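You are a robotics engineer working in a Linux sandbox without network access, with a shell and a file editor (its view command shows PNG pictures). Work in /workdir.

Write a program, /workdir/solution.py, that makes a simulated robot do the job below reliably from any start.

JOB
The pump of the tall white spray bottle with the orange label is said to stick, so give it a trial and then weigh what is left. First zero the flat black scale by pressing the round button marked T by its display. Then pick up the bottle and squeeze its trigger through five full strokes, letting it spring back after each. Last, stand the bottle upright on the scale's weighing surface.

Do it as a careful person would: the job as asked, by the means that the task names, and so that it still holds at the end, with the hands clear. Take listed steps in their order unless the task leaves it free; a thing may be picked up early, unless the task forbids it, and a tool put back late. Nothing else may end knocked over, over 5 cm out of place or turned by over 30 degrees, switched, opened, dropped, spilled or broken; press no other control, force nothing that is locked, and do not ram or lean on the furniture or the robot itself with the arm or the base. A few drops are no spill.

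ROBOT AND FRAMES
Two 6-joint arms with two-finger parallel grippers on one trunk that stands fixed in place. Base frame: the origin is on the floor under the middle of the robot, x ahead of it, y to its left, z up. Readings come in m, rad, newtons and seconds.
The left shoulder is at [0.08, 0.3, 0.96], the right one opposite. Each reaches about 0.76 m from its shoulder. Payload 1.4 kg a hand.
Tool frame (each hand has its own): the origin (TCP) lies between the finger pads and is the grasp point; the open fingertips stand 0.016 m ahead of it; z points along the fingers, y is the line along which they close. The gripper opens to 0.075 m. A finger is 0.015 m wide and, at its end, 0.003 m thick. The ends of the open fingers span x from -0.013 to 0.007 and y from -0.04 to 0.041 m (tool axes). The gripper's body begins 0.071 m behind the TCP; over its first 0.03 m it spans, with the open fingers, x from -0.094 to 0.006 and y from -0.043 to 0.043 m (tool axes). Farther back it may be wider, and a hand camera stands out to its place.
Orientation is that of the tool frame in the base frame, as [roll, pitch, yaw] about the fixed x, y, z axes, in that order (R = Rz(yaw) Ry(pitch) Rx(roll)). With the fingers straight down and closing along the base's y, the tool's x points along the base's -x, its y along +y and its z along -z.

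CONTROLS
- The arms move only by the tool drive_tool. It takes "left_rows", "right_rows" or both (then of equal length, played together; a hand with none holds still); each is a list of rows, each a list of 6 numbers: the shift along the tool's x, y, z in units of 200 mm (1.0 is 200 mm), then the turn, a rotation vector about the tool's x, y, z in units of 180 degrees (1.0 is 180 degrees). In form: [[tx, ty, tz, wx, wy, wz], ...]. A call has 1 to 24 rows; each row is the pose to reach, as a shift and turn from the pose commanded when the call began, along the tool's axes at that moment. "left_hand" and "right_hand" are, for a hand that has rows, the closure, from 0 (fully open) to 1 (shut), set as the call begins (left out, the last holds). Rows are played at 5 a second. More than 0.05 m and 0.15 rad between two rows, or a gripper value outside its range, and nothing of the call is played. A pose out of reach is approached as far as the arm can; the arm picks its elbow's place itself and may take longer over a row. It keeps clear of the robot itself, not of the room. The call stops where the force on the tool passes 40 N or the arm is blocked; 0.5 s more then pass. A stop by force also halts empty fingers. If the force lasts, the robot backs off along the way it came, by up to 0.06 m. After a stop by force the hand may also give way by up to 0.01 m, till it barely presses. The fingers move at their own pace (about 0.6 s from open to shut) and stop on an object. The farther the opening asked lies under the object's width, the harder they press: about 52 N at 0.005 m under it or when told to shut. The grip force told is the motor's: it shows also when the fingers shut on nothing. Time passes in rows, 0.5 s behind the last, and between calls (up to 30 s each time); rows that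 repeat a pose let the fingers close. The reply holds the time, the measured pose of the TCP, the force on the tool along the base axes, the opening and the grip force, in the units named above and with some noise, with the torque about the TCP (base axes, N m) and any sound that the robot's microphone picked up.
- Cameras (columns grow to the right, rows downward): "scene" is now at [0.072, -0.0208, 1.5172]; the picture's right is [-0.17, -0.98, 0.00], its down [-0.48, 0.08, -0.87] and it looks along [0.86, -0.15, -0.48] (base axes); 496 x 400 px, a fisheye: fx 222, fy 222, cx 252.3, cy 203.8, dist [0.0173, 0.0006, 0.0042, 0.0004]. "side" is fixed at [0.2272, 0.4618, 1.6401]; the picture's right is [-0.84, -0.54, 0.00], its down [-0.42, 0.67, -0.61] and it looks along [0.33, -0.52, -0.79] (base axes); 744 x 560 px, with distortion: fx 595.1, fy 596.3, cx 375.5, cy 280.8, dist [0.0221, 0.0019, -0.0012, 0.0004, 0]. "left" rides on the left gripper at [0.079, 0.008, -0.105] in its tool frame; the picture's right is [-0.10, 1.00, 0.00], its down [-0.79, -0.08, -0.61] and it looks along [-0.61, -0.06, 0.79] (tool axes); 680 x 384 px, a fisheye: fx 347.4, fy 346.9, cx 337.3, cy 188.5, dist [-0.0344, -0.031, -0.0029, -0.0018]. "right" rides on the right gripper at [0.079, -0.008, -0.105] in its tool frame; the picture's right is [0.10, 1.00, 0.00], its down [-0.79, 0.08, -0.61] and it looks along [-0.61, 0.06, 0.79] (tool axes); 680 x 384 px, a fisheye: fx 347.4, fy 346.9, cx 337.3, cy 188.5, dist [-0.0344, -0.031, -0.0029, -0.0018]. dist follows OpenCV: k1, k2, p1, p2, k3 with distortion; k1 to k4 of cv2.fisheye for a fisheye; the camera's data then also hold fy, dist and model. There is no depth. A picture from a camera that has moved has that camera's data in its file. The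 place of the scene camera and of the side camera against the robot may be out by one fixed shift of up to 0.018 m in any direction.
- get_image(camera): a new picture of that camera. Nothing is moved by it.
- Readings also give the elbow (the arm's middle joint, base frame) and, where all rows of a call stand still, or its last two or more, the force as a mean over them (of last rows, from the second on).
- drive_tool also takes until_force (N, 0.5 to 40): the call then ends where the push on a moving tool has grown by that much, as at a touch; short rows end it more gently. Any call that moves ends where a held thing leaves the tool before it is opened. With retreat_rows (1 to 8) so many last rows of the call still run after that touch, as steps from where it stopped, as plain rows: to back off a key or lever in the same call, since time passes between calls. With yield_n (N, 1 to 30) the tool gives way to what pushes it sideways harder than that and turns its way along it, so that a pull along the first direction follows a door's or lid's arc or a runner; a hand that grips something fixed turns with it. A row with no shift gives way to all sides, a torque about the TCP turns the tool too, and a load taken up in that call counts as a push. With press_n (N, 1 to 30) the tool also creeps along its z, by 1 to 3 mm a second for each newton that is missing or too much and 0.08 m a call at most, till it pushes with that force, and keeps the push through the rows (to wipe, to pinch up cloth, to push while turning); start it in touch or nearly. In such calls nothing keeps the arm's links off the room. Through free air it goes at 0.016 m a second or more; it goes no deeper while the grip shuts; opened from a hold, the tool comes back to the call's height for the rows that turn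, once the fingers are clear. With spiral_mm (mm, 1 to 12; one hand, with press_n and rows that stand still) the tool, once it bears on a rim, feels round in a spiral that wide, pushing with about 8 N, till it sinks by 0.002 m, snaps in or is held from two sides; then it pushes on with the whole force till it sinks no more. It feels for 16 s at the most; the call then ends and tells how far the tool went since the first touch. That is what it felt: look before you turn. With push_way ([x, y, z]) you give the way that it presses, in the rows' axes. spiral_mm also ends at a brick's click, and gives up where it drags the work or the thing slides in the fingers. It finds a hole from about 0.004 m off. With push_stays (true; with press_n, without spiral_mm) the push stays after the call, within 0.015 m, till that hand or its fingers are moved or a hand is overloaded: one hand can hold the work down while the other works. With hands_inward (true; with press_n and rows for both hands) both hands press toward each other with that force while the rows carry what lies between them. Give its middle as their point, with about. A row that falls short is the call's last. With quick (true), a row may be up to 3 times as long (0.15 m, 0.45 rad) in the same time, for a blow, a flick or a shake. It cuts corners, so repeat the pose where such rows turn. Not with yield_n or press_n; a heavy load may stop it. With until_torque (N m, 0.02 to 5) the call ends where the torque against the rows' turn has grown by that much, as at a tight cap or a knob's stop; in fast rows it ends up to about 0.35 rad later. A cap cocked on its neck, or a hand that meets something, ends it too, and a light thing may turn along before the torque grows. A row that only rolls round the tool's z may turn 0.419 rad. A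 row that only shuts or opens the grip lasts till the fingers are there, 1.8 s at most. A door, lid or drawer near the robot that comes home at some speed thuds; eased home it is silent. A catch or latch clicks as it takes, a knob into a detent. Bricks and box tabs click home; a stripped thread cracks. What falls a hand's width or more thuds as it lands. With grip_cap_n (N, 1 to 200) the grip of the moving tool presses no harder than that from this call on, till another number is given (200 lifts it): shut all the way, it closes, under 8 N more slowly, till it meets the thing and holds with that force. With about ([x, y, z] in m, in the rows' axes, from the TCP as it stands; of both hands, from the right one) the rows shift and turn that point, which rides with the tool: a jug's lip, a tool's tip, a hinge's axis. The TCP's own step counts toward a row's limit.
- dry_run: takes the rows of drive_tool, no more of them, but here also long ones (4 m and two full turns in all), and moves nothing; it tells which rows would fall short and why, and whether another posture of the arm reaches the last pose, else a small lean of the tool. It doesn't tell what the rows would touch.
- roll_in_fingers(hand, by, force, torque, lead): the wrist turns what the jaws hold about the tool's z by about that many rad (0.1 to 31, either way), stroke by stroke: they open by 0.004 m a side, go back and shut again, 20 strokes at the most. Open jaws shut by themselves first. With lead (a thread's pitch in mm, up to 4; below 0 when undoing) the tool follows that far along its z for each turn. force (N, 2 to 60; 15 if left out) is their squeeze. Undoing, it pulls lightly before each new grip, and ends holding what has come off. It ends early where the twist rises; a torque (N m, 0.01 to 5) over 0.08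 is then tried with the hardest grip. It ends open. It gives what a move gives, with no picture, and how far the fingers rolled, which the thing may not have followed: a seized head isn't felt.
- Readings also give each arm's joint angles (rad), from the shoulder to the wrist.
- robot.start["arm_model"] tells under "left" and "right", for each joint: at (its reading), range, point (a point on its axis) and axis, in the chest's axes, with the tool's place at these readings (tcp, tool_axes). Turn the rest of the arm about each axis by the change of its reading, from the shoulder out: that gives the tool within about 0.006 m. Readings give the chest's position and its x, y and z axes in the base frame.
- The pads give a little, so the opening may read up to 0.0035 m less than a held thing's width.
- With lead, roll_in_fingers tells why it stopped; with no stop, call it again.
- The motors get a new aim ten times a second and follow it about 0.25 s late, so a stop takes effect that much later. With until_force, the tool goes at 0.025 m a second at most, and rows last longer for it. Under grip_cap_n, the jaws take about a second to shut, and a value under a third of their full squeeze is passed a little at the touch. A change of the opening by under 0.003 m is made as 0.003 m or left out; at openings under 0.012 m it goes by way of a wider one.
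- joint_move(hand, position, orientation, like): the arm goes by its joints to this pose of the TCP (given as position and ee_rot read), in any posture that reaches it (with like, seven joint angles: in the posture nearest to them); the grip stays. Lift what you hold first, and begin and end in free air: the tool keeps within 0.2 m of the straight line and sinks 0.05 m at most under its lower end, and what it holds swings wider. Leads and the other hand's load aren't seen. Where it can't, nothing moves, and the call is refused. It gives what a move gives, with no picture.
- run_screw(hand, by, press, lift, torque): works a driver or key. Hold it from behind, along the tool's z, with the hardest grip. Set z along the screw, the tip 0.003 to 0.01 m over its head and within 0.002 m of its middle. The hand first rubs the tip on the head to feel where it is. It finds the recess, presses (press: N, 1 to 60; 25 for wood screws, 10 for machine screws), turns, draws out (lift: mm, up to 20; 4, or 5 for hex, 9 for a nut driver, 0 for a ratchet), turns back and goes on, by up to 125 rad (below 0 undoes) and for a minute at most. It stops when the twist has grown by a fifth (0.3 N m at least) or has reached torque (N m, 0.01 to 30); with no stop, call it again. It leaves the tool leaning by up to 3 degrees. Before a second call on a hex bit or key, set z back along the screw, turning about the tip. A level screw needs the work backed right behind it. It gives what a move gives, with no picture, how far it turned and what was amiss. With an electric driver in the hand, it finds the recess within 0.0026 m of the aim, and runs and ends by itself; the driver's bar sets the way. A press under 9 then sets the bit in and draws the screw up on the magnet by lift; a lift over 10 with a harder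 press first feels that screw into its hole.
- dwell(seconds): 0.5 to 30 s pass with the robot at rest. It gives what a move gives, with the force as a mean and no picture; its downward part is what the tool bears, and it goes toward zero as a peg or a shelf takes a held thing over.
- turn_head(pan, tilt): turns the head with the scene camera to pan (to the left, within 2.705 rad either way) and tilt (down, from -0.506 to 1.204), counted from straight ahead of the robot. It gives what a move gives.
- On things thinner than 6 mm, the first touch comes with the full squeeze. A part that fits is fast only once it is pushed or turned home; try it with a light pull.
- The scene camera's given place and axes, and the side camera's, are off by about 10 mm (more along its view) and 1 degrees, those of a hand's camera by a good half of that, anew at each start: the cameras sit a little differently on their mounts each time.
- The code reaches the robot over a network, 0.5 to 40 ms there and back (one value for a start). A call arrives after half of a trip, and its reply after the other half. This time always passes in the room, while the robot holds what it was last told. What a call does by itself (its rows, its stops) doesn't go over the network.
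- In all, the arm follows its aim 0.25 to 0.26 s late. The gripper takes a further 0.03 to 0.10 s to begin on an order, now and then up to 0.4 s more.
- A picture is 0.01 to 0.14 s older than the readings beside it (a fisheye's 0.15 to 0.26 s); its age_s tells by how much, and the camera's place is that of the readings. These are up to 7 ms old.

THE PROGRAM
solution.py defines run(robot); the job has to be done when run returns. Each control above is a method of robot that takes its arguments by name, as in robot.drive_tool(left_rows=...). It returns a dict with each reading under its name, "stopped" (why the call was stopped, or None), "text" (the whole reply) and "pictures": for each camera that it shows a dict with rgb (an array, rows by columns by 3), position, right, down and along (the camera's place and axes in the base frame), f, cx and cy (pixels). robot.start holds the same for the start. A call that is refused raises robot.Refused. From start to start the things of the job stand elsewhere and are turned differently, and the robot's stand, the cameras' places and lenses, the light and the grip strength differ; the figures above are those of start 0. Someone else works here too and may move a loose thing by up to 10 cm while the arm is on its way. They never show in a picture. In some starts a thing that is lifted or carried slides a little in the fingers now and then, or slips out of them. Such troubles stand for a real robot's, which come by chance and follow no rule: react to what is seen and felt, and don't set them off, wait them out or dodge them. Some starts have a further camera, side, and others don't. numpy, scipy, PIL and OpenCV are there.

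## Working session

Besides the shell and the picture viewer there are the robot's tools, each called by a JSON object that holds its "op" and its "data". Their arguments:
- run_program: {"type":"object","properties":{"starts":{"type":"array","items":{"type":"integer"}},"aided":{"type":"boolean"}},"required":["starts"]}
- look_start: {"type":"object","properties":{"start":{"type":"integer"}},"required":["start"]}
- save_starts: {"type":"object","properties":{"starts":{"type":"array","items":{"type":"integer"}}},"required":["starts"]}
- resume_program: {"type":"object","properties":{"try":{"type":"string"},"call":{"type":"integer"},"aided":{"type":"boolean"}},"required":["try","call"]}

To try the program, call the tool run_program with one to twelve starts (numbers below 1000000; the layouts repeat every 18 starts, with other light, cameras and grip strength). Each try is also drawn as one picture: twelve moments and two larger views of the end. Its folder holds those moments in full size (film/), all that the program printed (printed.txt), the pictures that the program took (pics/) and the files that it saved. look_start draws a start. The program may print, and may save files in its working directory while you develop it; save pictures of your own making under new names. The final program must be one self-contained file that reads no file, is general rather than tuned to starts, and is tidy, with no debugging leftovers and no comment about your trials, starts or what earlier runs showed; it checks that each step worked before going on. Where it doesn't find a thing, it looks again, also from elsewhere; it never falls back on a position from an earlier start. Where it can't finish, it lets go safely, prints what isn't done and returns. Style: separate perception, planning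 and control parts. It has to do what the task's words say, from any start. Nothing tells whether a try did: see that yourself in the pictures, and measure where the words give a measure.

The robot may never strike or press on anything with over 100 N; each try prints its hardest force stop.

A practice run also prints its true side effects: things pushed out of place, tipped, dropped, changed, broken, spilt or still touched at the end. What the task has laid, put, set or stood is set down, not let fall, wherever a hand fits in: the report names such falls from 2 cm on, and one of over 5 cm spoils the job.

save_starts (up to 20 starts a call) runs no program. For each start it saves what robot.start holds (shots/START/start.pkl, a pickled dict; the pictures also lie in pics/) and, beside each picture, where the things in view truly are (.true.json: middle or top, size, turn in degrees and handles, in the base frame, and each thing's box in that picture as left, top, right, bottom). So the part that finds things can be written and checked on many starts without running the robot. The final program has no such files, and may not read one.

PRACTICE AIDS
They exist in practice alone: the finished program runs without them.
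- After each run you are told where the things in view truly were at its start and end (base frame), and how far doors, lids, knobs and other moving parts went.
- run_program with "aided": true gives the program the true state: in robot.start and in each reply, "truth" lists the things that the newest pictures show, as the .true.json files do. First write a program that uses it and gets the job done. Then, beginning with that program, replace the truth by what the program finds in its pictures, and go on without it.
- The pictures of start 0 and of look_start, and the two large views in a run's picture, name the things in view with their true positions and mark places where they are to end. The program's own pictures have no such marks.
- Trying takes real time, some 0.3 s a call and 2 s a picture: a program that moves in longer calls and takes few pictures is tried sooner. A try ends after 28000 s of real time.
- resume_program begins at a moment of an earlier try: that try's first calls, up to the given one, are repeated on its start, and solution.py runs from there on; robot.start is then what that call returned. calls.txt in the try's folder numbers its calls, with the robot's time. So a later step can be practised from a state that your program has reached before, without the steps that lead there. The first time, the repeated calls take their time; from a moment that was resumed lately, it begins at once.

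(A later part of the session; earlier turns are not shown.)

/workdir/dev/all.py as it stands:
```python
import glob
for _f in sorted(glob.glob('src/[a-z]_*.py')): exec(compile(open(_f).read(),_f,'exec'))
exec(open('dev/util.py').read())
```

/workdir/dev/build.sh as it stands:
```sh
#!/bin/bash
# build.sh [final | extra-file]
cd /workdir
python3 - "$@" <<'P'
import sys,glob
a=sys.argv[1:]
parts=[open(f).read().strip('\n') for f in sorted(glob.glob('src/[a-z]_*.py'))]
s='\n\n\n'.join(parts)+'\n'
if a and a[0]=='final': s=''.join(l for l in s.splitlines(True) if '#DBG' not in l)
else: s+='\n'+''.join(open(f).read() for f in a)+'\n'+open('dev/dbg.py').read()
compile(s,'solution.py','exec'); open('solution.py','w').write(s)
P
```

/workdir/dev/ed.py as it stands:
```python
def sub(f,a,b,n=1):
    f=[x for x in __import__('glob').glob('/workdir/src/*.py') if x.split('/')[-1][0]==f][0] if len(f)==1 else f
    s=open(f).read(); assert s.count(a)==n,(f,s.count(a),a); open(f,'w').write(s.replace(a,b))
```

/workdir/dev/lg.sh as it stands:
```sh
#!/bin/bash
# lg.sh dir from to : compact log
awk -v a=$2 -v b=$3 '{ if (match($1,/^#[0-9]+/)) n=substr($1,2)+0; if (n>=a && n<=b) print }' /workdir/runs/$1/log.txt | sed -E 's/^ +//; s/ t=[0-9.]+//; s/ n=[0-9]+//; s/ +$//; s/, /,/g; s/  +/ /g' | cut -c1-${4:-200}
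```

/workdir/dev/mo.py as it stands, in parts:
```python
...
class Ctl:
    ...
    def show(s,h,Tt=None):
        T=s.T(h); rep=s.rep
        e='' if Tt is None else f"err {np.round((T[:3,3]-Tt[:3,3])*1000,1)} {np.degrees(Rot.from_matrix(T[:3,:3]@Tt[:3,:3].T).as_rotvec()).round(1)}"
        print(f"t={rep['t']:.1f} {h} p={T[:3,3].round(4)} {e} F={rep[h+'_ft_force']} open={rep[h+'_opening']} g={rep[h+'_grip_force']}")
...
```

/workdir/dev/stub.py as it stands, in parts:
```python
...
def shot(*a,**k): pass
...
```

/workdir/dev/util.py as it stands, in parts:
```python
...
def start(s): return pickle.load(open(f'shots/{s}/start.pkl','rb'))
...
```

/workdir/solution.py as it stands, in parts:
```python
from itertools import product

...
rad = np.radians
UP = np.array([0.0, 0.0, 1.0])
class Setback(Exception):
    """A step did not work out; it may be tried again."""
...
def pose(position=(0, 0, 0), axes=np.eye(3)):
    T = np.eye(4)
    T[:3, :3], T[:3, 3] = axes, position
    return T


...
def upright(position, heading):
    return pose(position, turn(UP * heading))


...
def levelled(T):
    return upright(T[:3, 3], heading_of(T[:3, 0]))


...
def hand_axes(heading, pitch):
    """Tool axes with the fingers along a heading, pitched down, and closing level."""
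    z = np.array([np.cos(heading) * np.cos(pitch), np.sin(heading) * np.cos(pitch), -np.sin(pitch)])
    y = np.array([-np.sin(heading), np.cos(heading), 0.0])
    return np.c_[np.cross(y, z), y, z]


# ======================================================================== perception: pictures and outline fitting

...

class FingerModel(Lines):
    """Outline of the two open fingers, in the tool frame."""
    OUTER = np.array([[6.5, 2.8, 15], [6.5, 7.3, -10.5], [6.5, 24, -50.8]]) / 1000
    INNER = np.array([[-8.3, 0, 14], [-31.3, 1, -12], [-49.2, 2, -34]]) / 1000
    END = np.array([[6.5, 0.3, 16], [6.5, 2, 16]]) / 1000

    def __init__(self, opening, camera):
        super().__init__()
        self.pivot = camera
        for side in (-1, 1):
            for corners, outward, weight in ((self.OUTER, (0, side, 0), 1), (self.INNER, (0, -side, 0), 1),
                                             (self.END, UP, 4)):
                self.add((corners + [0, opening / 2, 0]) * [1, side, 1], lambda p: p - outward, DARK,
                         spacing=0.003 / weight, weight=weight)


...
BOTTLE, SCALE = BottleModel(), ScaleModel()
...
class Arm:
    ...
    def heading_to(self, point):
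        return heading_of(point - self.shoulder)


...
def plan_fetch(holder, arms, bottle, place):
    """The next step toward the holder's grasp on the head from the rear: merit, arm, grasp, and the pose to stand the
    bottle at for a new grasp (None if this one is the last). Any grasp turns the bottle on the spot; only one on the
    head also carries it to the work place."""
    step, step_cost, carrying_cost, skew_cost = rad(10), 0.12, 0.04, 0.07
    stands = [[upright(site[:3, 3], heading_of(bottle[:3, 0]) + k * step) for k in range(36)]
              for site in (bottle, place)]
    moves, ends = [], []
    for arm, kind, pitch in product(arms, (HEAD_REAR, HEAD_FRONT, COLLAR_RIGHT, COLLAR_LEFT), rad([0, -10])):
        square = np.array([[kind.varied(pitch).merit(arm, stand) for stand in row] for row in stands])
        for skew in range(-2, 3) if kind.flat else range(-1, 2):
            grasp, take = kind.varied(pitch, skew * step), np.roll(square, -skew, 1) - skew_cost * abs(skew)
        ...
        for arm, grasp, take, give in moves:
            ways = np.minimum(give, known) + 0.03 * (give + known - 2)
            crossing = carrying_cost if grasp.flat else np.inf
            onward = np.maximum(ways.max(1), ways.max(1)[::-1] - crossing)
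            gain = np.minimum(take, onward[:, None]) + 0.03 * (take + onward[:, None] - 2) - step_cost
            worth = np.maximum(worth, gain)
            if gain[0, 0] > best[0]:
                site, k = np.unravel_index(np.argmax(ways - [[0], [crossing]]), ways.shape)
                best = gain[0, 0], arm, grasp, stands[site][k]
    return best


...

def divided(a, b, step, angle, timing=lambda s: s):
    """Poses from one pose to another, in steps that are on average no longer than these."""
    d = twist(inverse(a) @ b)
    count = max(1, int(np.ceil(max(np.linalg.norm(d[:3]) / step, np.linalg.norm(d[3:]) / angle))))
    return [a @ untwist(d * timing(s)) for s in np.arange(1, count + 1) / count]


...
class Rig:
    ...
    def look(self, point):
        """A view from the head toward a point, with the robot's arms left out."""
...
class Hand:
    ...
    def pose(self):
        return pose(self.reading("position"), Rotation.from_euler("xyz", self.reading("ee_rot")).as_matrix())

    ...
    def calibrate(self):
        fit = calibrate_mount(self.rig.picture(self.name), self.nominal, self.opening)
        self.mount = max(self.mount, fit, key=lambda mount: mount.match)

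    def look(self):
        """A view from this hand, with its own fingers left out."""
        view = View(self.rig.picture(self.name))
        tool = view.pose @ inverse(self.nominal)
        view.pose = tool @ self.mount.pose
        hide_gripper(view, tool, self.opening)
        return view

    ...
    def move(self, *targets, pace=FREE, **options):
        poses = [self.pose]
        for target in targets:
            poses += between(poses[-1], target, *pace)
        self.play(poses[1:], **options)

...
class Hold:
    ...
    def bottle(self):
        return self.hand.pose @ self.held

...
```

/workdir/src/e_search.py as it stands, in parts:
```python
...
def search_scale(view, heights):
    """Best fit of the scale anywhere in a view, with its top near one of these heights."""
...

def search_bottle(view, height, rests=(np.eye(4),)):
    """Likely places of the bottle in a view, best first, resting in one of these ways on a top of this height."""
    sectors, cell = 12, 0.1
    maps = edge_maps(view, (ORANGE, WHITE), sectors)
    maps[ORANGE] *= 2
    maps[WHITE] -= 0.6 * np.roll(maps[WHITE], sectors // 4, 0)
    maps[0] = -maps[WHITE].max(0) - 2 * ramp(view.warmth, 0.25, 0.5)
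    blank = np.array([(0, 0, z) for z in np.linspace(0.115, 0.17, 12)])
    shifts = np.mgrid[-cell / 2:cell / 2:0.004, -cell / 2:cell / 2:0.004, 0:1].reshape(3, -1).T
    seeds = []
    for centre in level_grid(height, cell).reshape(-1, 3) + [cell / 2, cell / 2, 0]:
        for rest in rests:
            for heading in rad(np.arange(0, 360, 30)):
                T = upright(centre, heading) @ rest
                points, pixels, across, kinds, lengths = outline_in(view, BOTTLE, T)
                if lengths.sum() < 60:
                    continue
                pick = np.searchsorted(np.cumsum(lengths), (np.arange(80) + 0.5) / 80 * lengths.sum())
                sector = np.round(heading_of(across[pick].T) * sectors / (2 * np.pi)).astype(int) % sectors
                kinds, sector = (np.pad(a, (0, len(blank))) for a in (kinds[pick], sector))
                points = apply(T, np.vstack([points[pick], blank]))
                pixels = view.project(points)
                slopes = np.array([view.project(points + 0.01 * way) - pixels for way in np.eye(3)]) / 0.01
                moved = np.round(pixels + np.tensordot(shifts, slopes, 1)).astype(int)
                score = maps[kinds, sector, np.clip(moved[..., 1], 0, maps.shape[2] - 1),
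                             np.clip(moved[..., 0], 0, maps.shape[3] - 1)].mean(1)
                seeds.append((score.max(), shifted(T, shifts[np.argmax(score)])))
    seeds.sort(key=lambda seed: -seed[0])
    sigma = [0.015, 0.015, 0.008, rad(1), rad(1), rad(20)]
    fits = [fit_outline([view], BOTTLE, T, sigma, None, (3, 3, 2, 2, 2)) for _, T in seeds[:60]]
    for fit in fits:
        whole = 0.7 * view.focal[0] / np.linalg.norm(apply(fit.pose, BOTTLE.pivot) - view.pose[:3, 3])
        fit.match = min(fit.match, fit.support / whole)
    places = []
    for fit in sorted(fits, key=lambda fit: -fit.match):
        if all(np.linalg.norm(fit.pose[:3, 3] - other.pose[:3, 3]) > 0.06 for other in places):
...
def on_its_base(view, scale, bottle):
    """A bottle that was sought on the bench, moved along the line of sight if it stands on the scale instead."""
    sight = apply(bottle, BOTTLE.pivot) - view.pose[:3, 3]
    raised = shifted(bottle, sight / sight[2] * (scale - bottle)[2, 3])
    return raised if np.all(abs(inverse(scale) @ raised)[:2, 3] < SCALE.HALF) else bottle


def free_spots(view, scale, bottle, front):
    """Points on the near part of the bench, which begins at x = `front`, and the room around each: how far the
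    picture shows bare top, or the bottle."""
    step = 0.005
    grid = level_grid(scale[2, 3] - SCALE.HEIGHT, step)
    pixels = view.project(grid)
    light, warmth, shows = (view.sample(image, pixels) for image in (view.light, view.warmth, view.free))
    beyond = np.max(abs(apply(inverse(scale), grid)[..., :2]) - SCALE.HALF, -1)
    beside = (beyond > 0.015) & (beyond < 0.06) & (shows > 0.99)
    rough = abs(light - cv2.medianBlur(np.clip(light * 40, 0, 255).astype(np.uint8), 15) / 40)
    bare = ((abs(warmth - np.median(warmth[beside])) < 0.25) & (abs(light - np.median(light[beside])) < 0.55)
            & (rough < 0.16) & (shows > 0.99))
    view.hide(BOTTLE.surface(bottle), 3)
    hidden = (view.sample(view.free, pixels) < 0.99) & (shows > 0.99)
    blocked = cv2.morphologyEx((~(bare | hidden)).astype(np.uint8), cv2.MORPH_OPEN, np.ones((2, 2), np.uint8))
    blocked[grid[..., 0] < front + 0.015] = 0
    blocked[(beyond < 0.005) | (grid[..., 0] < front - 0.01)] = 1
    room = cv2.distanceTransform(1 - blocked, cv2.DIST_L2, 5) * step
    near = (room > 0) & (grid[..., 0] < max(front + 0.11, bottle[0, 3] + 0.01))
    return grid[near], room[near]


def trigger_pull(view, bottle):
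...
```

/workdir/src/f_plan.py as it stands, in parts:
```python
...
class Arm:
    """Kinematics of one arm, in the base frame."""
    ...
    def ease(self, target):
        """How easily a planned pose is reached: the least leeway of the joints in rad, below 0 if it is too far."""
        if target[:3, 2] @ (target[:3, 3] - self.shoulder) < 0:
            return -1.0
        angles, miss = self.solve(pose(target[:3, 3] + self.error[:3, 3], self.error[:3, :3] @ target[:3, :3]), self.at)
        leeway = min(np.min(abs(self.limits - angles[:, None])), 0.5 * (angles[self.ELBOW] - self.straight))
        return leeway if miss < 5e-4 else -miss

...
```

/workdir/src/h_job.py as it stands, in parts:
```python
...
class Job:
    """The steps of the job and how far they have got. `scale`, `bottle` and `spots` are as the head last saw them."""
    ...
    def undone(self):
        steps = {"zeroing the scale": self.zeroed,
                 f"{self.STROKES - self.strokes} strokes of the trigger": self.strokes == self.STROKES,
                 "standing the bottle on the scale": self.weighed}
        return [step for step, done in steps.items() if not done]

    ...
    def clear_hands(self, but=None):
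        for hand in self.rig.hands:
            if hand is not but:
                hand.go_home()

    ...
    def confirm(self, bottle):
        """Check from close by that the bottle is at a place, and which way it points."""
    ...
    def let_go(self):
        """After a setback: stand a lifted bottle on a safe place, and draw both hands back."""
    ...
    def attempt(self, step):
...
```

```bash
cd /workdir && cat src/g_control.py
```

```text
# ======================================================================== control

class Rig:
    """The robot with its newest readings, and the number of clicks heard so far."""

    def __init__(self, robot):
        self.robot, self.readings, self.clicks = robot, robot.start, 0
        self.left, self.right = self.hands = Hand(self, "left"), Hand(self, "right")

    def ask(self, control, **arguments):
        reply = getattr(self.robot, control)(**arguments)
        self.clicks += str(reply.get("heard")).count("click")
        if control != "get_image":
            self.readings = reply
        return reply

    def picture(self, camera):
        return self.ask("get_image", camera=camera)["pictures"][camera]

    def look(self, point):
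        """A view from the head toward a point, with the robot's arms left out."""
        way = unit(point - self.robot.start["pictures"]["scene"]["position"])
        self.ask("turn_head", pan=float(heading_of(way)), tilt=float(np.arcsin(-way[2])))
        view = View(self.picture("scene"))
        for hand in self.hands:
            hand.hide_from(view)
        return view


class Hand:
    """One arm with its gripper and camera. Poses are those that this arm's readings give."""
    FREE, CAREFUL, FINE = (0.04, 0.13), (0.02, 0.08), (0.008, 0.04)     # longest step of a row: m, rad

    def __init__(self, rig, name):
        self.rig, self.name = rig, name
        start = rig.readings
        self.arm = Arm(start["arm_model"][name], pose(start["chest position"], np.transpose(start["chest axes"])))
        self.nominal = inverse(self.pose) @ View(start["pictures"][name]).pose
        self.mount = calibrate_mount(start["pictures"][name], self.nominal, self.opening)
        self.aim, self.lift, self.span = self.pose, 0.0, WIDEST
        self.rest = pose(self.arm.shoulder + [0.25, 0, 0.09], hand_axes(0, rad(35)))

    def reading(self, key):
        return self.rig.readings[f"{self.name}_{key}"]

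    @property
    def pose(self):
        return pose(self.reading("position"), Rotation.from_euler("xyz", self.reading("ee_rot")).as_matrix())

    @property
    def angles(self):
        return self.arm.solve(self.pose, np.array(self.reading("joint angles"))[self.arm.used])[0]

    @property
    def trim(self):
        """How far the joints' aims lead them, beyond what the force of lifting explains."""
        angles = self.angles
        return self.arm.solve(self.aim, angles)[0] - angles - self.arm.effort(angles, self.lift)

    @property
    def opening(self):
        return self.reading("opening")

    @property
    def at_rest(self):
        return np.linalg.norm(self.pose[:3, 3] - self.rest[:3, 3]) < 0.03

    def calibrate(self):
        fit = calibrate_mount(self.rig.picture(self.name), self.nominal, self.opening)
        self.mount = max(self.mount, fit, key=lambda mount: mount.match)

    def look(self):
        """A view from this hand, with its own fingers left out."""
        view = View(self.rig.picture(self.name))
        tool = view.pose @ inverse(self.nominal)
        view.pose = tool @ self.mount.pose
        hide_gripper(view, tool, self.opening)
        return view

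    def hide_from(self, view):
        joints = self.arm.forward(self.angles)[2]
        ball = unit(np.mgrid[-1:2, -1:2, -1:2].reshape(3, -1).T)
        for middle, radius in zip(apply(self.pose, HAND_BALLS[:, :3]), HAND_BALLS[:, 3]):
            view.hide(middle + (radius + 0.005) * ball, 1)
        for a, b in zip(joints[1:3], joints[2:4]):
            view.hide(np.vstack([a + 0.055 * ball, b + 0.055 * ball]), 1)

    def play(self, poses, lift=None, opening=None, trim=None):
        """Drive the tool through poses while the force with which it lifts changes to `lift`. The joints' aims lead
        by what that force takes, and by `trim`: by default, whatever else they lead by now."""
        lifts = np.linspace(self.lift, self.lift if lift is None else lift, len(poses) + 1)[1:]
        trim = self.trim if trim is None else trim
        angles, aims = self.angles, []
        for target, force in zip(poses, lifts):
            angles, miss = self.arm.solve(target, angles)
            if miss > 0.03:
                raise Setback(f"a pose is out of the {self.name} arm's reach")
            aim = np.clip(angles + trim + self.arm.effort(angles, force), *self.arm.limits.T)
            aims += divided(aims[-1] if aims else self.aim, self.arm.forward(aim)[0], 0.045, 0.14)
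        aims.append(aims[-1])
        self.lift, self.span = lifts[-1], opening or self.span
        grip = {} if opening is None else {f"{self.name}_hand": float(np.clip(1 - opening / WIDEST, 0, 1))}
        for first in range(0, len(aims), 24):
            part = aims[first:first + 24]
            rows = [(twist(inverse(self.aim) @ T) / np.repeat([0.2, np.pi], 3)).tolist() for T in part]
            self.rig.ask("drive_tool", **{f"{self.name}_rows": rows}, **grip)
            self.aim = part[-1]
            log('play', self.name, target=poses[-1], got=self.pose, rows=len(rows), options=f'L{self.lift:.1f}' if self.lift else '')  #DBG
            if self.rig.readings["stopped"]:
                self.aim, self.lift = self.pose, 0.0
                raise Setback(f"the {self.name} arm was stopped: {self.rig.readings['stopped']}")

    def move(self, *targets, pace=FREE, **options):
        poses = [self.pose]
        for target in targets:
            poses += between(poses[-1], target, *pace)
        self.play(poses[1:], **options)

    def settle(self, target, within=0.002, pace=CAREFUL):
        """Move to a pose, and make up for what the soft joints fall short."""
        for _ in range(4):
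            error = twist(inverse(self.pose) @ target)
            if np.linalg.norm(error[:3]) < within and np.linalg.norm(error[3:]) < rad(1) + 5 * within:
                return
            self.move(target, pace=pace)

    def grip(self, opening):
        self.play([self.pose] * 2, opening=opening)

    def weigh(self):
        """Book what the joints give way by as the force of lifting."""
        per_newton = self.arm.effort(self.angles, 1.0)
        self.lift += self.trim @ per_newton / (per_newton @ per_newton)

    def go_round(self, target, centre, **options):
        """Move to a pose without coming nearer to what stands at `centre`."""
        self.move(*around(self.pose, target, centre), **options)

    def inspect(self, point, low=False):
        """A view of a point of the bench from close by."""
        self.move(viewing_pose(self.arm, point, low), opening=WIDEST)
        return self.look()

    def close_in(self, grasp, expected):
        """Bring the open fingers round the bottle, looking on the way. Gives the bottle's pose as last seen."""
        bottle = recognise(self.inspect(expected[:3, 3]), BOTTLE, expected, 0.04)
        self.go_round(backed(bottle @ grasp.tool, STANDOFF), bottle[:3, 3], opening=grasp.opening)
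        bottle = recognise(self.look(), BOTTLE, bottle, 0.03)
        for distance, within in ((0.06, 0.008), (0.025, 0.005), (0, 0.0035)):
            for _ in range(4):
                self.arm.note_error(expected @ grasp.tool, bottle @ grasp.tool)
                self.settle(backed(bottle @ grasp.tool, distance), within / 2)
                bottle = recognise(self.look(), BOTTLE, bottle, 2 * within)
                if np.linalg.norm((backed(bottle @ grasp.tool, distance) - self.pose)[:3, 3]) < within:
                    break
            else:
                raise Setback("the fingers did not come round the bottle")
        log('tcp in bottle', mm((inverse(bottle) @ self.pose)[:3, 3]) + dg(turn_vector((inverse(bottle @ grasp.tool) @ self.pose)[:3, :3])))  #DBG
        return bottle

    def withdraw(self):
        """Let go of what is between the fingers, and draw them straight back."""
        if 0.005 < self.opening < self.span - 0.004:
            self.grip(self.span)
        self.lift = 0.0
        if not self.at_rest:
            self.move(backed(self.pose, STANDOFF), pace=self.CAREFUL)

    def go_home(self):
        if not self.at_rest:
            self.go_round(self.rest, backed(self.pose, -STANDOFF)[:3, 3], opening=WIDEST)


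class Hold:
    """A hand's hold on the bottle. Poses of the bottle are those that this hand's readings give."""
    MOST_SLIDE = 0.01

    def __init__(self, hand, grasp, bottle):
        self.hand, self.grasp, self.home, self.unloaded = hand, grasp, bottle, hand.trim
        self.held = inverse(hand.pose) @ bottle @ upright((0, 0, 0), grasp.skew * grasp.flat)
        self.base = None    # while the bottle is lifted: the nearest place where it can be stood

    @property
    def bottle(self):
        return self.hand.pose @ self.held

    @property
    def grips(self):
        return abs(self.hand.opening - self.grasp.width) < 0.008

    def feel(self):
        if not self.grips:
            raise Setback("the bottle is not in the fingers")

    def check(self):
        """Make sure that the bottle is in the fingers, and see how it sits there."""
        self.feel()
        self.held = inverse(self.hand.pose) @ recognise(self.hand.look(), BOTTLE, self.bottle, 0.012)
        log('held', mm(inverse(self.held)[:3, 3]) + dg(turn_vector((inverse(self.held @ self.grasp.tool))[:3, :3])) + _truth())  #DBG
        if inverse(self.held)[2, 3] - self.grasp.point[2] > self.MOST_SLIDE:
            raise Setback("the bottle has slid in the fingers")

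    def take(self):
        self.hand.grip(0)
        self.check()

    def spin(self, place):
        """Turn the bottle while it stands."""
        self.hand.move(place @ inverse(self.held), pace=self.hand.CAREFUL, trim=self.unloaded)
        self.feel()

    def lift(self):
        """Pull upward harder until the bottle comes off its base, and raise it a little."""
        hand, start, self.base = self.hand, self.hand.pose, self.home
        for force in np.arange(4, 16, 1.5):
            hand.play([start] * 3, lift=force, trim=self.unloaded)
            if hand.pose[2, 3] > start[2, 3] + 0.014:
                break
        self.rise_to(start[2, 3] + 0.025)
        hand.weigh()
        self.check()

    def rise_to(self, height):
        self.hand.settle(shifted(self.hand.pose, max(0, height - self.hand.pose[2, 3]) * UP), 0.01)

    def carry(self, place, height):
        """Bring the bottle to this height over a place, rising before it goes sideways."""
        target = shifted(place, height * UP) @ inverse(self.held)
        self.rise_to(target[2, 3])
        self.hand.settle(target, 0.007)
        self.base = place
        self.check()

    def put_down(self, place):
        """Lower the bottle until its base bears it."""
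        tool = place @ inverse(self.held)
        self.hand.settle(shifted(tool, 0.008 * UP), 0.006)
        self.hand.play([tool] * 6, lift=-2, trim=self.unloaded)
        self.base = None

    def put_back(self):
        """Stand a lifted bottle on the nearest safe place, whichever way it points now."""
        if self.base is not None and self.grips:
            place = moved_like(self.base, self.base, pose(self.base[:3, 3], self.bottle[:3, :3]))
            if np.linalg.norm((self.bottle - place)[:2, 3]) > 0.03:
                self.hand.settle(shifted(place, (CARRYING_HEIGHT + SCALE.HEIGHT) * UP) @ inverse(self.held), 0.01)
            self.put_down(place)

    def release(self):
        """Open the fingers; at the collar, centre them on it before they open fully beside the trigger."""
        hand, grasp = self.hand, self.grasp
        if self.grips and hand.lift > 0:
            hand.play([hand.pose] * 10, lift=-2)
        if self.grips and not grasp.flat:
            bottle = self.bottle
            hand.grip(grasp.width + 0.012)
            for _ in range(3):
                bottle = recognise(hand.look(), BOTTLE, bottle, 0.012)
                centred = pose(apply(bottle, grasp.point), hand.pose[:3, :3])
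                log('freeing', mm((inverse(bottle) @ hand.pose)[:3, 3]) + dg(turn_vector((inverse(bottle @ grasp.tool) @ hand.pose)[:3, :3])) + _truth())  #DBG
                if np.linalg.norm((centred - hand.pose)[:3, 3]) < 0.005:
                    break
                hand.settle(centred, 0.003)
        hand.grip(grasp.opening)
```

```bash
cd /workdir && cat src/h_job.py; cat dev/dbg.py; cat dev/inject.py; cat dev/lk.sh
```

```text
# ======================================================================== the job

class Job:
    """The steps of the job and how far they have got. `scale`, `bottle` and `spots` are as the head last saw them."""
    STROKES = 5
    ALL_ROUND = rad(np.arange(0, 360, 45))

    def __init__(self, robot):
        self.rig = Rig(robot)
        self.holder, self.pumper = self.rig.hands
        self.scale = self.bottle = self.spots = self.hold = None
        self.front, self.offsets = np.inf, []
        self.zeroed, self.strokes, self.weighed = False, 0, False

    def undone(self):
        steps = {"zeroing the scale": self.zeroed,
                 f"{self.STROKES - self.strokes} strokes of the trigger": self.strokes == self.STROKES,
                 "standing the bottle on the scale": self.weighed}
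        return [step for step, done in steps.items() if not done]

    def advance(self):
        """Look at how things stand, and take the next step."""
        self.survey()
        if not self.zeroed:
            self.zero_scale()
        elif self.strokes == self.STROKES and self.is_on_scale():
            self.weighed = True
        else:
            self.handle_bottle()

    def clear_hands(self, but=None):
        for hand in self.rig.hands:
            if hand is not but:
                hand.go_home()

    def survey(self):
        """Find the scale, the bottle and bare bench; look another way if one of them does not show."""
        self.clear_hands()
        if self.scale is None:
            for hand in self.rig.hands:
                hand.calibrate()
        shoulder = self.holder.arm.shoulder
        for aside in (0.0, -0.25, 0.25):
            view = self.rig.look(shoulder * [1, 0, 1] + [0.57, aside - 0.05, -0.06])
            scale = search_scale(view, shoulder[2] - np.array([0.18, 0.1, 0.02]))
            shot(view, SCALE, scale, 'scenescale')  #DBG
            if scale.match < SCALE.least_match:
                continue
            self.scale = levelled(scale.pose)
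            for fit in search_bottle(view, self.scale[2, 3] - SCALE.HEIGHT)[:3]:
                shot(view, BOTTLE, fit, 'scenebottle')  #DBG
                try:
                    self.bottle = self.confirm(on_its_base(view, self.scale, levelled(fit.pose)))
                except Setback:
                    continue
                self.front = min(self.front, self.scale[0, 3] - SCALE.HALF[0], self.bottle[0, 3] - 0.015)
                self.spots = free_spots(view, self.scale, self.bottle, self.front)
                return
            self.clear_hands()
        raise Setback("the scale or the bottle was not found")

    def confirm(self, bottle):
        """Check from close by that the bottle is at a place, and which way it points."""
        hand = min(self.rig.hands, key=lambda hand: np.linalg.norm(hand.arm.shoulder - bottle[:3, 3]))
        self.clear_hands(but=hand)
        seen = recognise(hand.inspect(bottle[:3, 3]), BOTTLE, bottle, 0.03, self.ALL_ROUND)
        if np.linalg.norm(displacement(BOTTLE, seen, bottle)) > 0.08:
            raise Setback("the bottle is elsewhere")
        return upright(bottle[:3, 3], heading_of(seen[:3, 0]))

    def check_unmoved(self, model, seen, expected):
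        """A thing that a hand does not find where the head saw it has been moved, unless the cameras have
        disagreed by as much before."""
        offset = displacement(model, seen, expected)
        usual = np.linalg.norm(offset) < 0.04 or any(np.linalg.norm(offset - old) < 0.02 for old in self.offsets)
        self.offsets.append(offset)
        log('offset', mm(offset))  #DBG
        if not usual:
            raise Setback(f"the {model.name} has been moved")

    def zero_scale(self):
        """Press the T button with the shut fingers, harder until it clicks."""
        (_, *way), hand = max(((plan_press(hand.arm, self.scale, self.bottle), hand) for hand in self.rig.hands),
                              key=lambda plan: plan[0])
        log('press', hand.name + dg(way))  #DBG
        self.clear_hands()
        scale, hover, clicks = self.scale, pressing_pose(self.scale, *way, 0.06), self.rig.clicks
        hand.move(shifted(hover, -0.05 * unit(hover[:3, 2] * [1, 1, 0])), opening=0)
        for height, slack in ((0.03, 0.04), (0.012, 0.015), (0.004, 0.008)):
            view = hand.look()
            scale = recognise(view, SCALE, scale, slack)
            self.check_unmoved(SCALE, scale, self.scale)
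            if not shows_mark(view, scale):
                raise Setback("the T does not show on the button")
            hand.settle(pressing_pose(scale, *way, height))
        touch, trim = pressing_pose(scale, *way), hand.trim
        for force in (3, 6, 10, 16, 25):
            if self.rig.clicks == clicks:
                hand.play([touch] * 4, lift=-force, trim=trim)
        self.zeroed = self.rig.clicks > clicks
        hand.play([touch] * 4, lift=hand.lift - 3, trim=trim)
        hand.play([touch] * 4, lift=0, trim=trim)
        hand.move(backed(shifted(touch, 0.04 * UP), 0.06), pace=hand.CAREFUL, trim=trim)
        if not self.zeroed:
            raise Setback("the button did not click")

    def handle_bottle(self):
        """Take the bottle: to pump and weigh it or, while it points the wrong way for that, to stand it anew."""
        hands = {hand.arm: hand for hand in self.rig.hands}
        place = plan_work_place(self.holder.arm, self.pumper.arm, HEAD_REAR, self.spots, self.bottle, STANDING_ROOM)
        merit, arm, grasp, stand = plan_fetch(self.holder.arm, hands, self.bottle, place)
        log('PLAN', f'{hands[arm].name} {merit:.2f} grasp{dg([grasp.heading, grasp.skew, grasp.pitch])} place{mm(place[:3, 3])} stand{None if stand is None else mm(stand[:2, 3] - self.bottle[:2, 3]) + dg(heading_of(stand[:3, 0]))}')  #DBG
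        hand = hands[arm]
        self.clear_hands(but=hand)
        seen = hand.close_in(grasp, self.bottle)
        self.check_unmoved(BOTTLE, seen, self.bottle)
        hold = self.hold = Hold(hand, grasp, seen)
        hold.take()
        if stand is None:
            hold.lift()
            if self.strokes < self.STROKES:
                self.pump()
            hold.put_down(self.carry_to_scale())
        elif np.allclose(stand[:3, 3], self.bottle[:3, 3]):
            stand[:3, 3] = roomier(self.spots, stand[:3, 3])
            hold.spin(moved_like(hold.home, self.bottle, stand))
        else:
            hold.lift()
            hold.carry(self.as_held(stand), CARRYING_HEIGHT)
            hold.put_down(self.as_held(stand))
        hold.release()
        self.hold = None
        hand.withdraw()

    def as_held(self, place):
        """A pose of the bottle that the head sees, as the readings of the holding arm will give it."""
        T = moved_like(self.hold.home, self.bottle, place)
        T[:2, 3] = place[:2, 3] + np.clip((T - place)[:2, 3], -0.03, 0.03)
        return T

    def pump(self):
        """Hold the bottle up; with the free hand, pinch its trigger against its collar and let it go again."""
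        hand, hold = self.pumper, self.hold
        place = plan_work_place(hold.hand.arm, hand.arm, hold.grasp.varied(hold.grasp.pitch), self.spots, self.bottle,
                                PUMPING_ROOM)
        log('PLAN', f'pump {mm(place[:3, 3])}{dg(heading_of(place[:3, 0]))}')  #DBG
        hold.carry(self.as_held(place), CARRYING_HEIGHT)
        hold.carry(self.as_held(place), PUMPING_HEIGHT)
        bottle = hand.close_in(TRIGGER_PINCH, shifted(place, PUMPING_HEIGHT * UP))
        hanging = (hold.hand.pose - bottle)[2, 3]
        while self.strokes < self.STROKES:
            hold.feel()
            clicks = self.rig.clicks
            hand.grip(0)
            full = self.rig.clicks > clicks or self.see_trigger(bottle)[1] > rad(19)
            self.strokes += full
            log('STROKE', f'{self.strokes} {hand.opening} {self.rig.clicks - clicks}')  #DBG
            hand.grip(WIDEST)
            if not full:
                raise Setback("the trigger did not go through a full stroke")
            bottle = self.await_trigger(bottle)
            if (hold.hand.pose - bottle)[2, 3] > hanging + Hold.MOST_SLIDE:
                raise Setback("the bottle has slid in the fingers")
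            hand.settle(bottle @ TRIGGER_PINCH.tool)
        hand.withdraw()
        hand.go_home()

    def see_trigger(self, bottle):
        """The bottle's pose, and by how much its trigger is pulled."""
        view = self.pumper.look()
        bottle = recognise(view, BOTTLE, bottle, 0.008)
        log('tcp in bottle', mm((inverse(bottle) @ self.pumper.pose)[:3, 3]))  #DBG
        return bottle, trigger_pull(view, bottle)

    def await_trigger(self, bottle):
        """Wait until the trigger is seen to have sprung back. Gives the bottle's pose."""
        for _ in range(4):
            self.rig.ask("dwell", seconds=0.5)
            self.hold.feel()
            bottle, pull = self.see_trigger(bottle)
            if pull < rad(5):
                return bottle
        raise Setback("the trigger did not spring back")

    def carry_to_scale(self):
        """Bring the bottle over the weighing surface, with the free hand looking on. Gives the pose to stand it at."""
        hold = self.hold
        stand = plan_standing(hold.hand.arm, self.scale, hold.held)
        on_scale, stand = inverse(self.scale) @ stand, self.as_held(stand)
        hold.carry(stand, CARRYING_HEIGHT)
        for _ in range(4):
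            view = self.pumper.inspect(apply(self.scale, SCALE.PAN), low=True)
            bottle = recognise(view, BOTTLE, hold.bottle, 0.04)
            view.hide(BOTTLE.surface(bottle))
            goal = recognise(view, SCALE, self.scale, 0.05) @ on_scale
            stand = hold.bottle @ inverse(bottle) @ goal
            log('off', mm((inverse(goal) @ bottle)[:3, 3]) + dg(turn_vector((inverse(goal) @ bottle)[:3, :3])))  #DBG
            if np.linalg.norm((inverse(goal) @ bottle)[:2, 3]) < 0.008:
                return stand
            hold.carry(stand, 0.02)
        raise Setback("the bottle did not come over the weighing surface")

    def is_on_scale(self):
        if np.linalg.norm((inverse(self.scale) @ self.bottle)[:2, 3]) > SCALE.HALF[0]:
            return False
        self.clear_hands(but=self.holder)
        view = self.holder.inspect(self.bottle[:3, 3], low=True)
        bottle = recognise(view, BOTTLE, self.bottle, 0.04)
        view.hide(BOTTLE.surface(bottle))
        return stands_on_pan(recognise(view, SCALE, self.scale, 0.04), bottle)

    def let_go(self):
        """After a setback: stand a lifted bottle on a safe place, and draw both hands back."""
        hold, self.hold = self.hold, None
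        steps = [hand.withdraw for hand in self.rig.hands if hold is None or hand is not hold.hand]
        if hold is not None:
            steps += [hold.put_back, hold.release, hold.hand.withdraw]
        for step in steps:
            self.attempt(step)

    def attempt(self, step):
        try:
            step()
            return True
        except (Setback, self.rig.robot.Refused) as setback:
            print(f"Setback: {setback}")
            log('SETBACK', setback)  #DBG
            return False


def run(robot):
    job, setbacks = Job(robot), 0
    for _ in range(30):
        setbacks = 0 if job.attempt(job.advance) else setbacks + 1
        if setbacks:
            job.let_go()
        if setbacks == 10 or not job.undone():
            break
    job.attempt(job.clear_hands)
    print("Not done: " + ", ".join(job.undone()) if job.undone() else "Done.")
import pickle as _pk, time as _tm, traceback as _tb
_F=open('log.txt','w')
np.set_printoptions(precision=4,suppress=True,linewidth=200)
def say(*a): print(*a,file=_F,flush=True)
def mm(v): return '['+' '.join(f'{1000*x:.0f}' for x in v)+']'
def dg(v): return '['+' '.join(f'{np.degrees(x):.0f}' for x in np.atleast_1d(v))+']'
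def _truth():
    tr={t['name']:t for t in _R.all[-1][2].get('truth',[])}; o=''
    if 'spray bottle' in tr:
        t=tr['spray bottle']; o+=f" TRUE {mm(t['centre'][:2])} y{(t['yaw']+360)%360-180:.0f} t{t['tilt']} f{1000*t['foot_top_z'][0]-860:.0f}"
    if abs(tr.get('spray bottle trigger',{}).get('now',0))>0.3: o+=f" trig {tr['spray bottle trigger']['now']}"
    return o
def log(kind,name=None,**k):
    if kind!='play': say(f'#{_R.n}',kind,name,k or '')
    else:
        r=_R.last; e=k['got'][:3,3]-k['target'][:3,3]; o=k['options']
        say(f"#{_R.n} {name[0]} p={mm(k['got'][:3,3])} e={mm(e)}{dg(turn_vector(k['got'][:3,:3]@k['target'][:3,:3].T))} Fz={r[name+'_ft_force'][2]:.0f} o={1000*r[name+'_opening']:.1f} {o or ''} {r['stopped'] or ''}",*[l for l in r['text'].split('\n') if 'hear' in l.lower() or 'short' in l.lower()])
def shot(view,model,fit,txt=''):
    z=1.5; im=cv2.resize(np.clip(view.rgb,0,255).astype(np.uint8)[...,::-1],None,fx=z,fy=z,interpolation=cv2.INTER_CUBIC)
    pts,px,ac,k,l=outline_in(view,model,fit.pose)
    col={1:(0,255,0),2:(255,0,255),3:(255,255,0),4:(0,200,0)}
    for p,kk in zip(px,k): cv2.circle(im,tuple(np.round(((p+.5)*z-.5)*8).astype(int)),9,col[kk],-1,cv2.LINE_AA,3)
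    if im.shape[1]>900: im=im[::-1,::-1].copy()
    t=f'#{_R.n} {txt} {fit.match:.2f}'; cv2.putText(im,t,(3,28),0,1,(0,0,0),5); cv2.putText(im,t,(3,28),0,1,(0,255,255),2)
    cv2.imwrite(f'fit_{_R.n:03d}_{txt.split(" ")[0]}.jpg',im,[cv2.IMWRITE_JPEG_QUALITY,85])
    T=fit.pose; say(f"#{_R.n} SEE {txt} m={fit.match:.2f} s={fit.support:.0f} {mm(apply(T,model.pivot))} up{dg(T[:2,2])} h{dg(heading_of(T[:3,0]))}"+(_truth() if model is BOTTLE else ''))
class _Spy:
    def __init__(s,robot): s.r=robot; s.start=robot.start; s.Refused=robot.Refused; s.n=0; s.last=robot.start; s.all=[('start',{},{x:y for x,y in robot.start.items() if x!='pictures'})]
    def __getattr__(s,k):
        f=getattr(s.r,k)
        def g(**a):
            s.n+=1; rep=f(**a)
            if 't' in rep: s.last=rep
            s.all.append((k,a,{x:y for x,y in rep.items() if x!='pictures'}))
            return rep
        return g
_run=run
def run(robot):
    global _R
    _R=_Spy(robot); t=_tm.process_time()
    try: _run(_R)
    except Exception as e: say(_tb.format_exc()); print('EXC',repr(e)[:200])
    finally:
        _pk.dump(_R.all,open('calls.pkl','wb')); print(f'calls {_R.n} t={_R.last["t"]:.0f} cpu={_tm.process_time()-t:.0f}')
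# emulate "someone moved it": the program's belief is offset until some look
_I={'left':None}
_rec,_adv,_hb,_zs=recognise,Job.advance,Job.handle_bottle,Job.zero_scale
def recognise(view,model,guess,slack,turns=(0.0,)):
    if _I['left'] and model is _I['model']:
        _I['left']-=1; return shifted(_rec(view,model,shifted(guess,-_I['d']),slack,turns),_I['d'])
    return _rec(view,model,guess,slack,turns)
def _fake(job,model):
    if model.name in _I: return
    _I[model.name]=1; r=np.random.default_rng(int(1e4*abs(job.rig.robot.start['left_position'][0]+job.rig.robot.start['right_position'][2]))+len(model.name))
    a=r.uniform(0,2*np.pi); d=r.uniform(.04,.1)*np.array([np.cos(a),np.sin(a),0]); n=int(r.integers(0,3 if model is BOTTLE else 1))
    _I.update(model=model,d=d,left=n); log('PLAN',f'INJECT {model.name} {mm(d)} looks {n}')
    setattr(job,model.name,shifted(getattr(job,model.name),d))
def handle_bottle(s): _fake(s,BOTTLE); _hb(s)
def zero_scale(s): _fake(s,SCALE); _zs(s)
Job.handle_bottle,Job.zero_scale=handle_bottle,zero_scale
#!/bin/bash
# lk.sh dir from to [regex] : key lines only
/workdir/dev/lg.sh $1 $2 $3 170 | grep -E "${4:-PLAN|SETB|held|freeing|stopped|press|STROKE|off|on pan|thud}" | sed -E 's/: stopped in row.*//; s/stopped in row.*/STOP/; s/SEE //; s/TRUE /T/'
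```

```bash
cd /workdir && cat dev/ed.py && cat dev/stub.py && cp -r src /workdir/dev/src_ctx4 && python3 - <<'P'
exec(open('dev/ed.py').read())
sub('a','from itertools import product','''"""Zero the scale, pump the spray bottle's trigger five times, and stand the bottle on the scale.

Perception fits outline models of the bottle and the scale to the pictures: the head's camera finds them, and a
hand's camera places them against that hand. Planning picks arms, grasps and places by the arms' reach. Control
moves the soft arms and holds the bottle. The job looks at the bench before each step, and takes a step again if its
check fails. Poses are 4 x 4 matrices; units are m, rad and N.
"""
from itertools import product''',1)
sub('b','# ======================================================================== perception: pictures and outline fitting','# ======================================================================== perception: pictures and outlines',1)
sub('c','class FingerModel(Lines):','''# ======================================================================== perception: models

class FingerModel(Lines):''',1)
sub('e','def recognise(view','''# ======================================================================== perception: finding and checking things

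def recognise(view''',1)
sub('e','''def search_bottle(view, height, rests=(np.eye(4),)):
    """Likely places of the bottle in a view, best first, resting in one of these ways on a top of this height."""''','''def search_bottle(view, height):
    """Likely places of the bottle in a view, best first, standing on a top of this height."""''',1)
s=open('src/e_search.py').read()
a=s.index('        for rest in rests:\n'); b=s.index('    seeds.sort(')
body=s[a:b].split('\n')[1:]
body='\n'.join(l[4:] if l.startswith('    ') else l for l in body).replace('upright(centre, heading) @ rest','upright(centre, heading)')
open('src/e_search.py','w').write(s[:a]+body+s[b:])
sub('e','''    near = (room > 0) & (grid[..., 0] < max(front + 0.11, bottle[0, 3] + 0.01))
''','''    near = (room > 0) & (grid[..., 0] < max(front + 0.11, bottle[0, 3] + 0.01))
    if not near.any():
        raise Setback("no free place shows on the bench")
''',1)
sub('f','''    """The next step toward the holder's grasp on the head from the rear: merit, arm, grasp, and the pose to stand the
    bottle at for a new grasp (None if this one is the last). Any grasp turns the bottle on the spot; only one on the
    head also carries it to the work place."""''','''    """The next step toward the holder's grasp on the head from the rear: arm, grasp, and the pose to stand the bottle
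    at for a new grasp (None if this one is the last). Any grasp turns the bottle on the spot; only one on the head
    also carries it to the work place."""''',1)
sub('f','''stands[site][k]
    return best
''','''stands[site][k]
    return best[1:]
''',1)
sub('f','''def divided(a, b''','''def lookout_pose(arm, point):
    """The tool where its camera shows the bench all around a point, from above and well clear of it."""
    heading = arm.heading_to(point)
    return pose(arm.shoulder + 0.3 * hand_axes(heading, 0)[:, 2] + 0.14 * UP, hand_axes(heading, rad(58)))


def divided(a, b''',1)
sub('g','''    FREE, CAREFUL, FINE = (0.04, 0.13), (0.02, 0.08), (0.008, 0.04)     # longest step of a row: m, rad''','''    FREE, CAREFUL = (0.04, 0.13), (0.02, 0.08)     # longest step of a row: m, rad''',1)
sub('h','merit, arm, grasp, stand = plan_fetch','arm, grasp, stand = plan_fetch',1)
sub('h',"{hands[arm].name} {merit:.2f} grasp","{hands[arm].name} grasp",1)
s=open('src/h_job.py').read()
a=s.index('    def survey(self):'); b=s.index('    def confirm(self')
s=s[:a]+'''    def overviews(self):
        """Views of the bench: from the head, turned several ways, then from each hand."""
        ahead = (self.holder.arm.shoulder + self.pumper.arm.shoulder) / 2 + [0.57, -0.05, -0.06]
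        for aside in (0.0, -0.25, 0.25):
            self.clear_hands()
            yield self.rig.look(ahead + [0, aside, 0])
        for hand in self.rig.hands:
            self.clear_hands()
            hand.move(lookout_pose(hand.arm, ahead))
            yield hand.look()

    def survey(self):
        """Find the scale, the bottle and bare bench; look from elsewhere if one of them does not show."""
        if self.scale is None:
            self.clear_hands()
            for hand in self.rig.hands:
                hand.calibrate()
        for view in self.overviews():
            scale = search_scale(view, self.holder.arm.shoulder[2] - np.array([0.18, 0.1, 0.02]))
            shot(view, SCALE, scale, 'scenescale')  #DBG
            if scale.match < SCALE.least_match:
                continue
            self.scale = levelled(scale.pose)
            for fit in search_bottle(view, self.scale[2, 3] - SCALE.HEIGHT)[:3]:
                shot(view, BOTTLE, fit, 'scenebottle')  #DBG
                try:
                    self.bottle = self.confirm(on_its_base(view, self.scale, levelled(fit.pose)))
                except Setback:
                    continue
                self.front = min(self.front, self.scale[0, 3] - SCALE.HALF[0], self.bottle[0, 3] - 0.015)
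                self.spots = free_spots(view, self.scale, self.bottle, self.front)
                return
        raise Setback("the scale or the bottle was not found")

'''+s[b:]
a=s.index('def run(robot):')
s=s[:a]+'''MOST_STEPS, MOST_SETBACKS_IN_A_ROW = 30, 10


def run(robot):
    job, setbacks = Job(robot), 0
    for _ in range(MOST_STEPS):
        setbacks = 0 if job.attempt(job.advance) else setbacks + 1
        if setbacks:
            job.let_go()
        if setbacks == MOST_SETBACKS_IN_A_ROW or not job.undone():
            break
    job.attempt(job.clear_hands)
    print("Not done: " + ", ".join(job.undone()) if job.undone() else "Done.")
'''
open('src/h_job.py','w').write(s)
P
grep -n "FINE" src/*.py; sed -n '/^def search_bottle/,/^def on_its_base/p' src/e_search.py; dev/build.sh final; awk 'length>120{print FILENAME": "FNR": "length}' solution.py; wc solution.py
```

```text
def sub(f,a,b,n=1):
    f=[x for x in __import__('glob').glob('/workdir/src/*.py') if x.split('/')[-1][0]==f][0] if len(f)==1 else f
    s=open(f).read(); assert s.count(a)==n,(f,s.count(a),a); open(f,'w').write(s.replace(a,b))
exec(open('dev/all.py').read())
def log(*a,**k): pass
def shot(*a,**k): pass
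def mm(v): return '['+' '.join(f'{1000*x:.0f}' for x in v)+']'
def dg(v): return '['+' '.join(f'{np.degrees(x):.0f}' for x in np.atleast_1d(v))+']'
def _truth(): return ''
def search_bottle(view, height):
    """Likely places of the bottle in a view, best first, standing on a top of this height."""
    sectors, cell = 12, 0.1
    maps = edge_maps(view, (ORANGE, WHITE), sectors)
    maps[ORANGE] *= 2
    maps[WHITE] -= 0.6 * np.roll(maps[WHITE], sectors // 4, 0)
    maps[0] = -maps[WHITE].max(0) - 2 * ramp(view.warmth, 0.25, 0.5)
    blank = np.array([(0, 0, z) for z in np.linspace(0.115, 0.17, 12)])
    shifts = np.mgrid[-cell / 2:cell / 2:0.004, -cell / 2:cell / 2:0.004, 0:1].reshape(3, -1).T
    seeds = []
    for centre in level_grid(height, cell).reshape(-1, 3) + [cell / 2, cell / 2, 0]:
        for heading in rad(np.arange(0, 360, 30)):
            T = upright(centre, heading)
            points, pixels, across, kinds, lengths = outline_in(view, BOTTLE, T)
            if lengths.sum() < 60:
                continue
            pick = np.searchsorted(np.cumsum(lengths), (np.arange(80) + 0.5) / 80 * lengths.sum())
            sector = np.round(heading_of(across[pick].T) * sectors / (2 * np.pi)).astype(int) % sectors
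            kinds, sector = (np.pad(a, (0, len(blank))) for a in (kinds[pick], sector))
            points = apply(T, np.vstack([points[pick], blank]))
            pixels = view.project(points)
            slopes = np.array([view.project(points + 0.01 * way) - pixels for way in np.eye(3)]) / 0.01
            moved = np.round(pixels + np.tensordot(shifts, slopes, 1)).astype(int)
            score = maps[kinds, sector, np.clip(moved[..., 1], 0, maps.shape[2] - 1),
                         np.clip(moved[..., 0], 0, maps.shape[3] - 1)].mean(1)
            seeds.append((score.max(), shifted(T, shifts[np.argmax(score)])))
    seeds.sort(key=lambda seed: -seed[0])
    sigma = [0.015, 0.015, 0.008, rad(1), rad(1), rad(20)]
    fits = [fit_outline([view], BOTTLE, T, sigma, None, (3, 3, 2, 2, 2)) for _, T in seeds[:60]]
    for fit in fits:
        whole = 0.7 * view.focal[0] / np.linalg.norm(apply(fit.pose, BOTTLE.pivot) - view.pose[:3, 3])
        fit.match = min(fit.match, fit.support / whole)
    places = []
    for fit in sorted(fits, key=lambda fit: -fit.match):
        if all(np.linalg.norm(fit.pose[:3, 3] - other.pose[:3, 3]) > 0.06 for other in places):
            places.append(fit)
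    return places


def on_its_base(view, scale, bottle):
 1384  7962 67521 solution.py
```

```bash
cd /workdir && cat > dev/inject2.py <<'P'
# emulate "the head finds nothing": only the hands' overviews are used
def _ov(self):
    ahead = (self.holder.arm.shoulder + self.pumper.arm.shoulder) / 2 + [0.57, -0.05, -0.06]
    for hand in self.rig.hands:
        self.clear_hands()
        hand.move(lookout_pose(hand.arm, ahead))
        yield hand.look()
Job.overviews=_ov
P
cat > dev/t20.py <<'P'
exec(open('dev/stub.py').read())
import pickle
st=pickle.load(open('shots/0/start.pkl','rb'))
for n in ('left','right'):
    arm=Arm(st['arm_model'][n],pose(st['chest position'],np.transpose(st['chest axes'])))
    T=lookout_pose(arm,np.array([.65,-.05,.9])); print(n,T[:3,3],arm.ease(T))
P
python3 dev/t20.py; dev/build.sh dev/inject2.py
```

```text
left [0.336 0.143 1.1  ] 0.33816229125919195
right [ 0.355 -0.18   1.1  ] 0.3387203611102867
```

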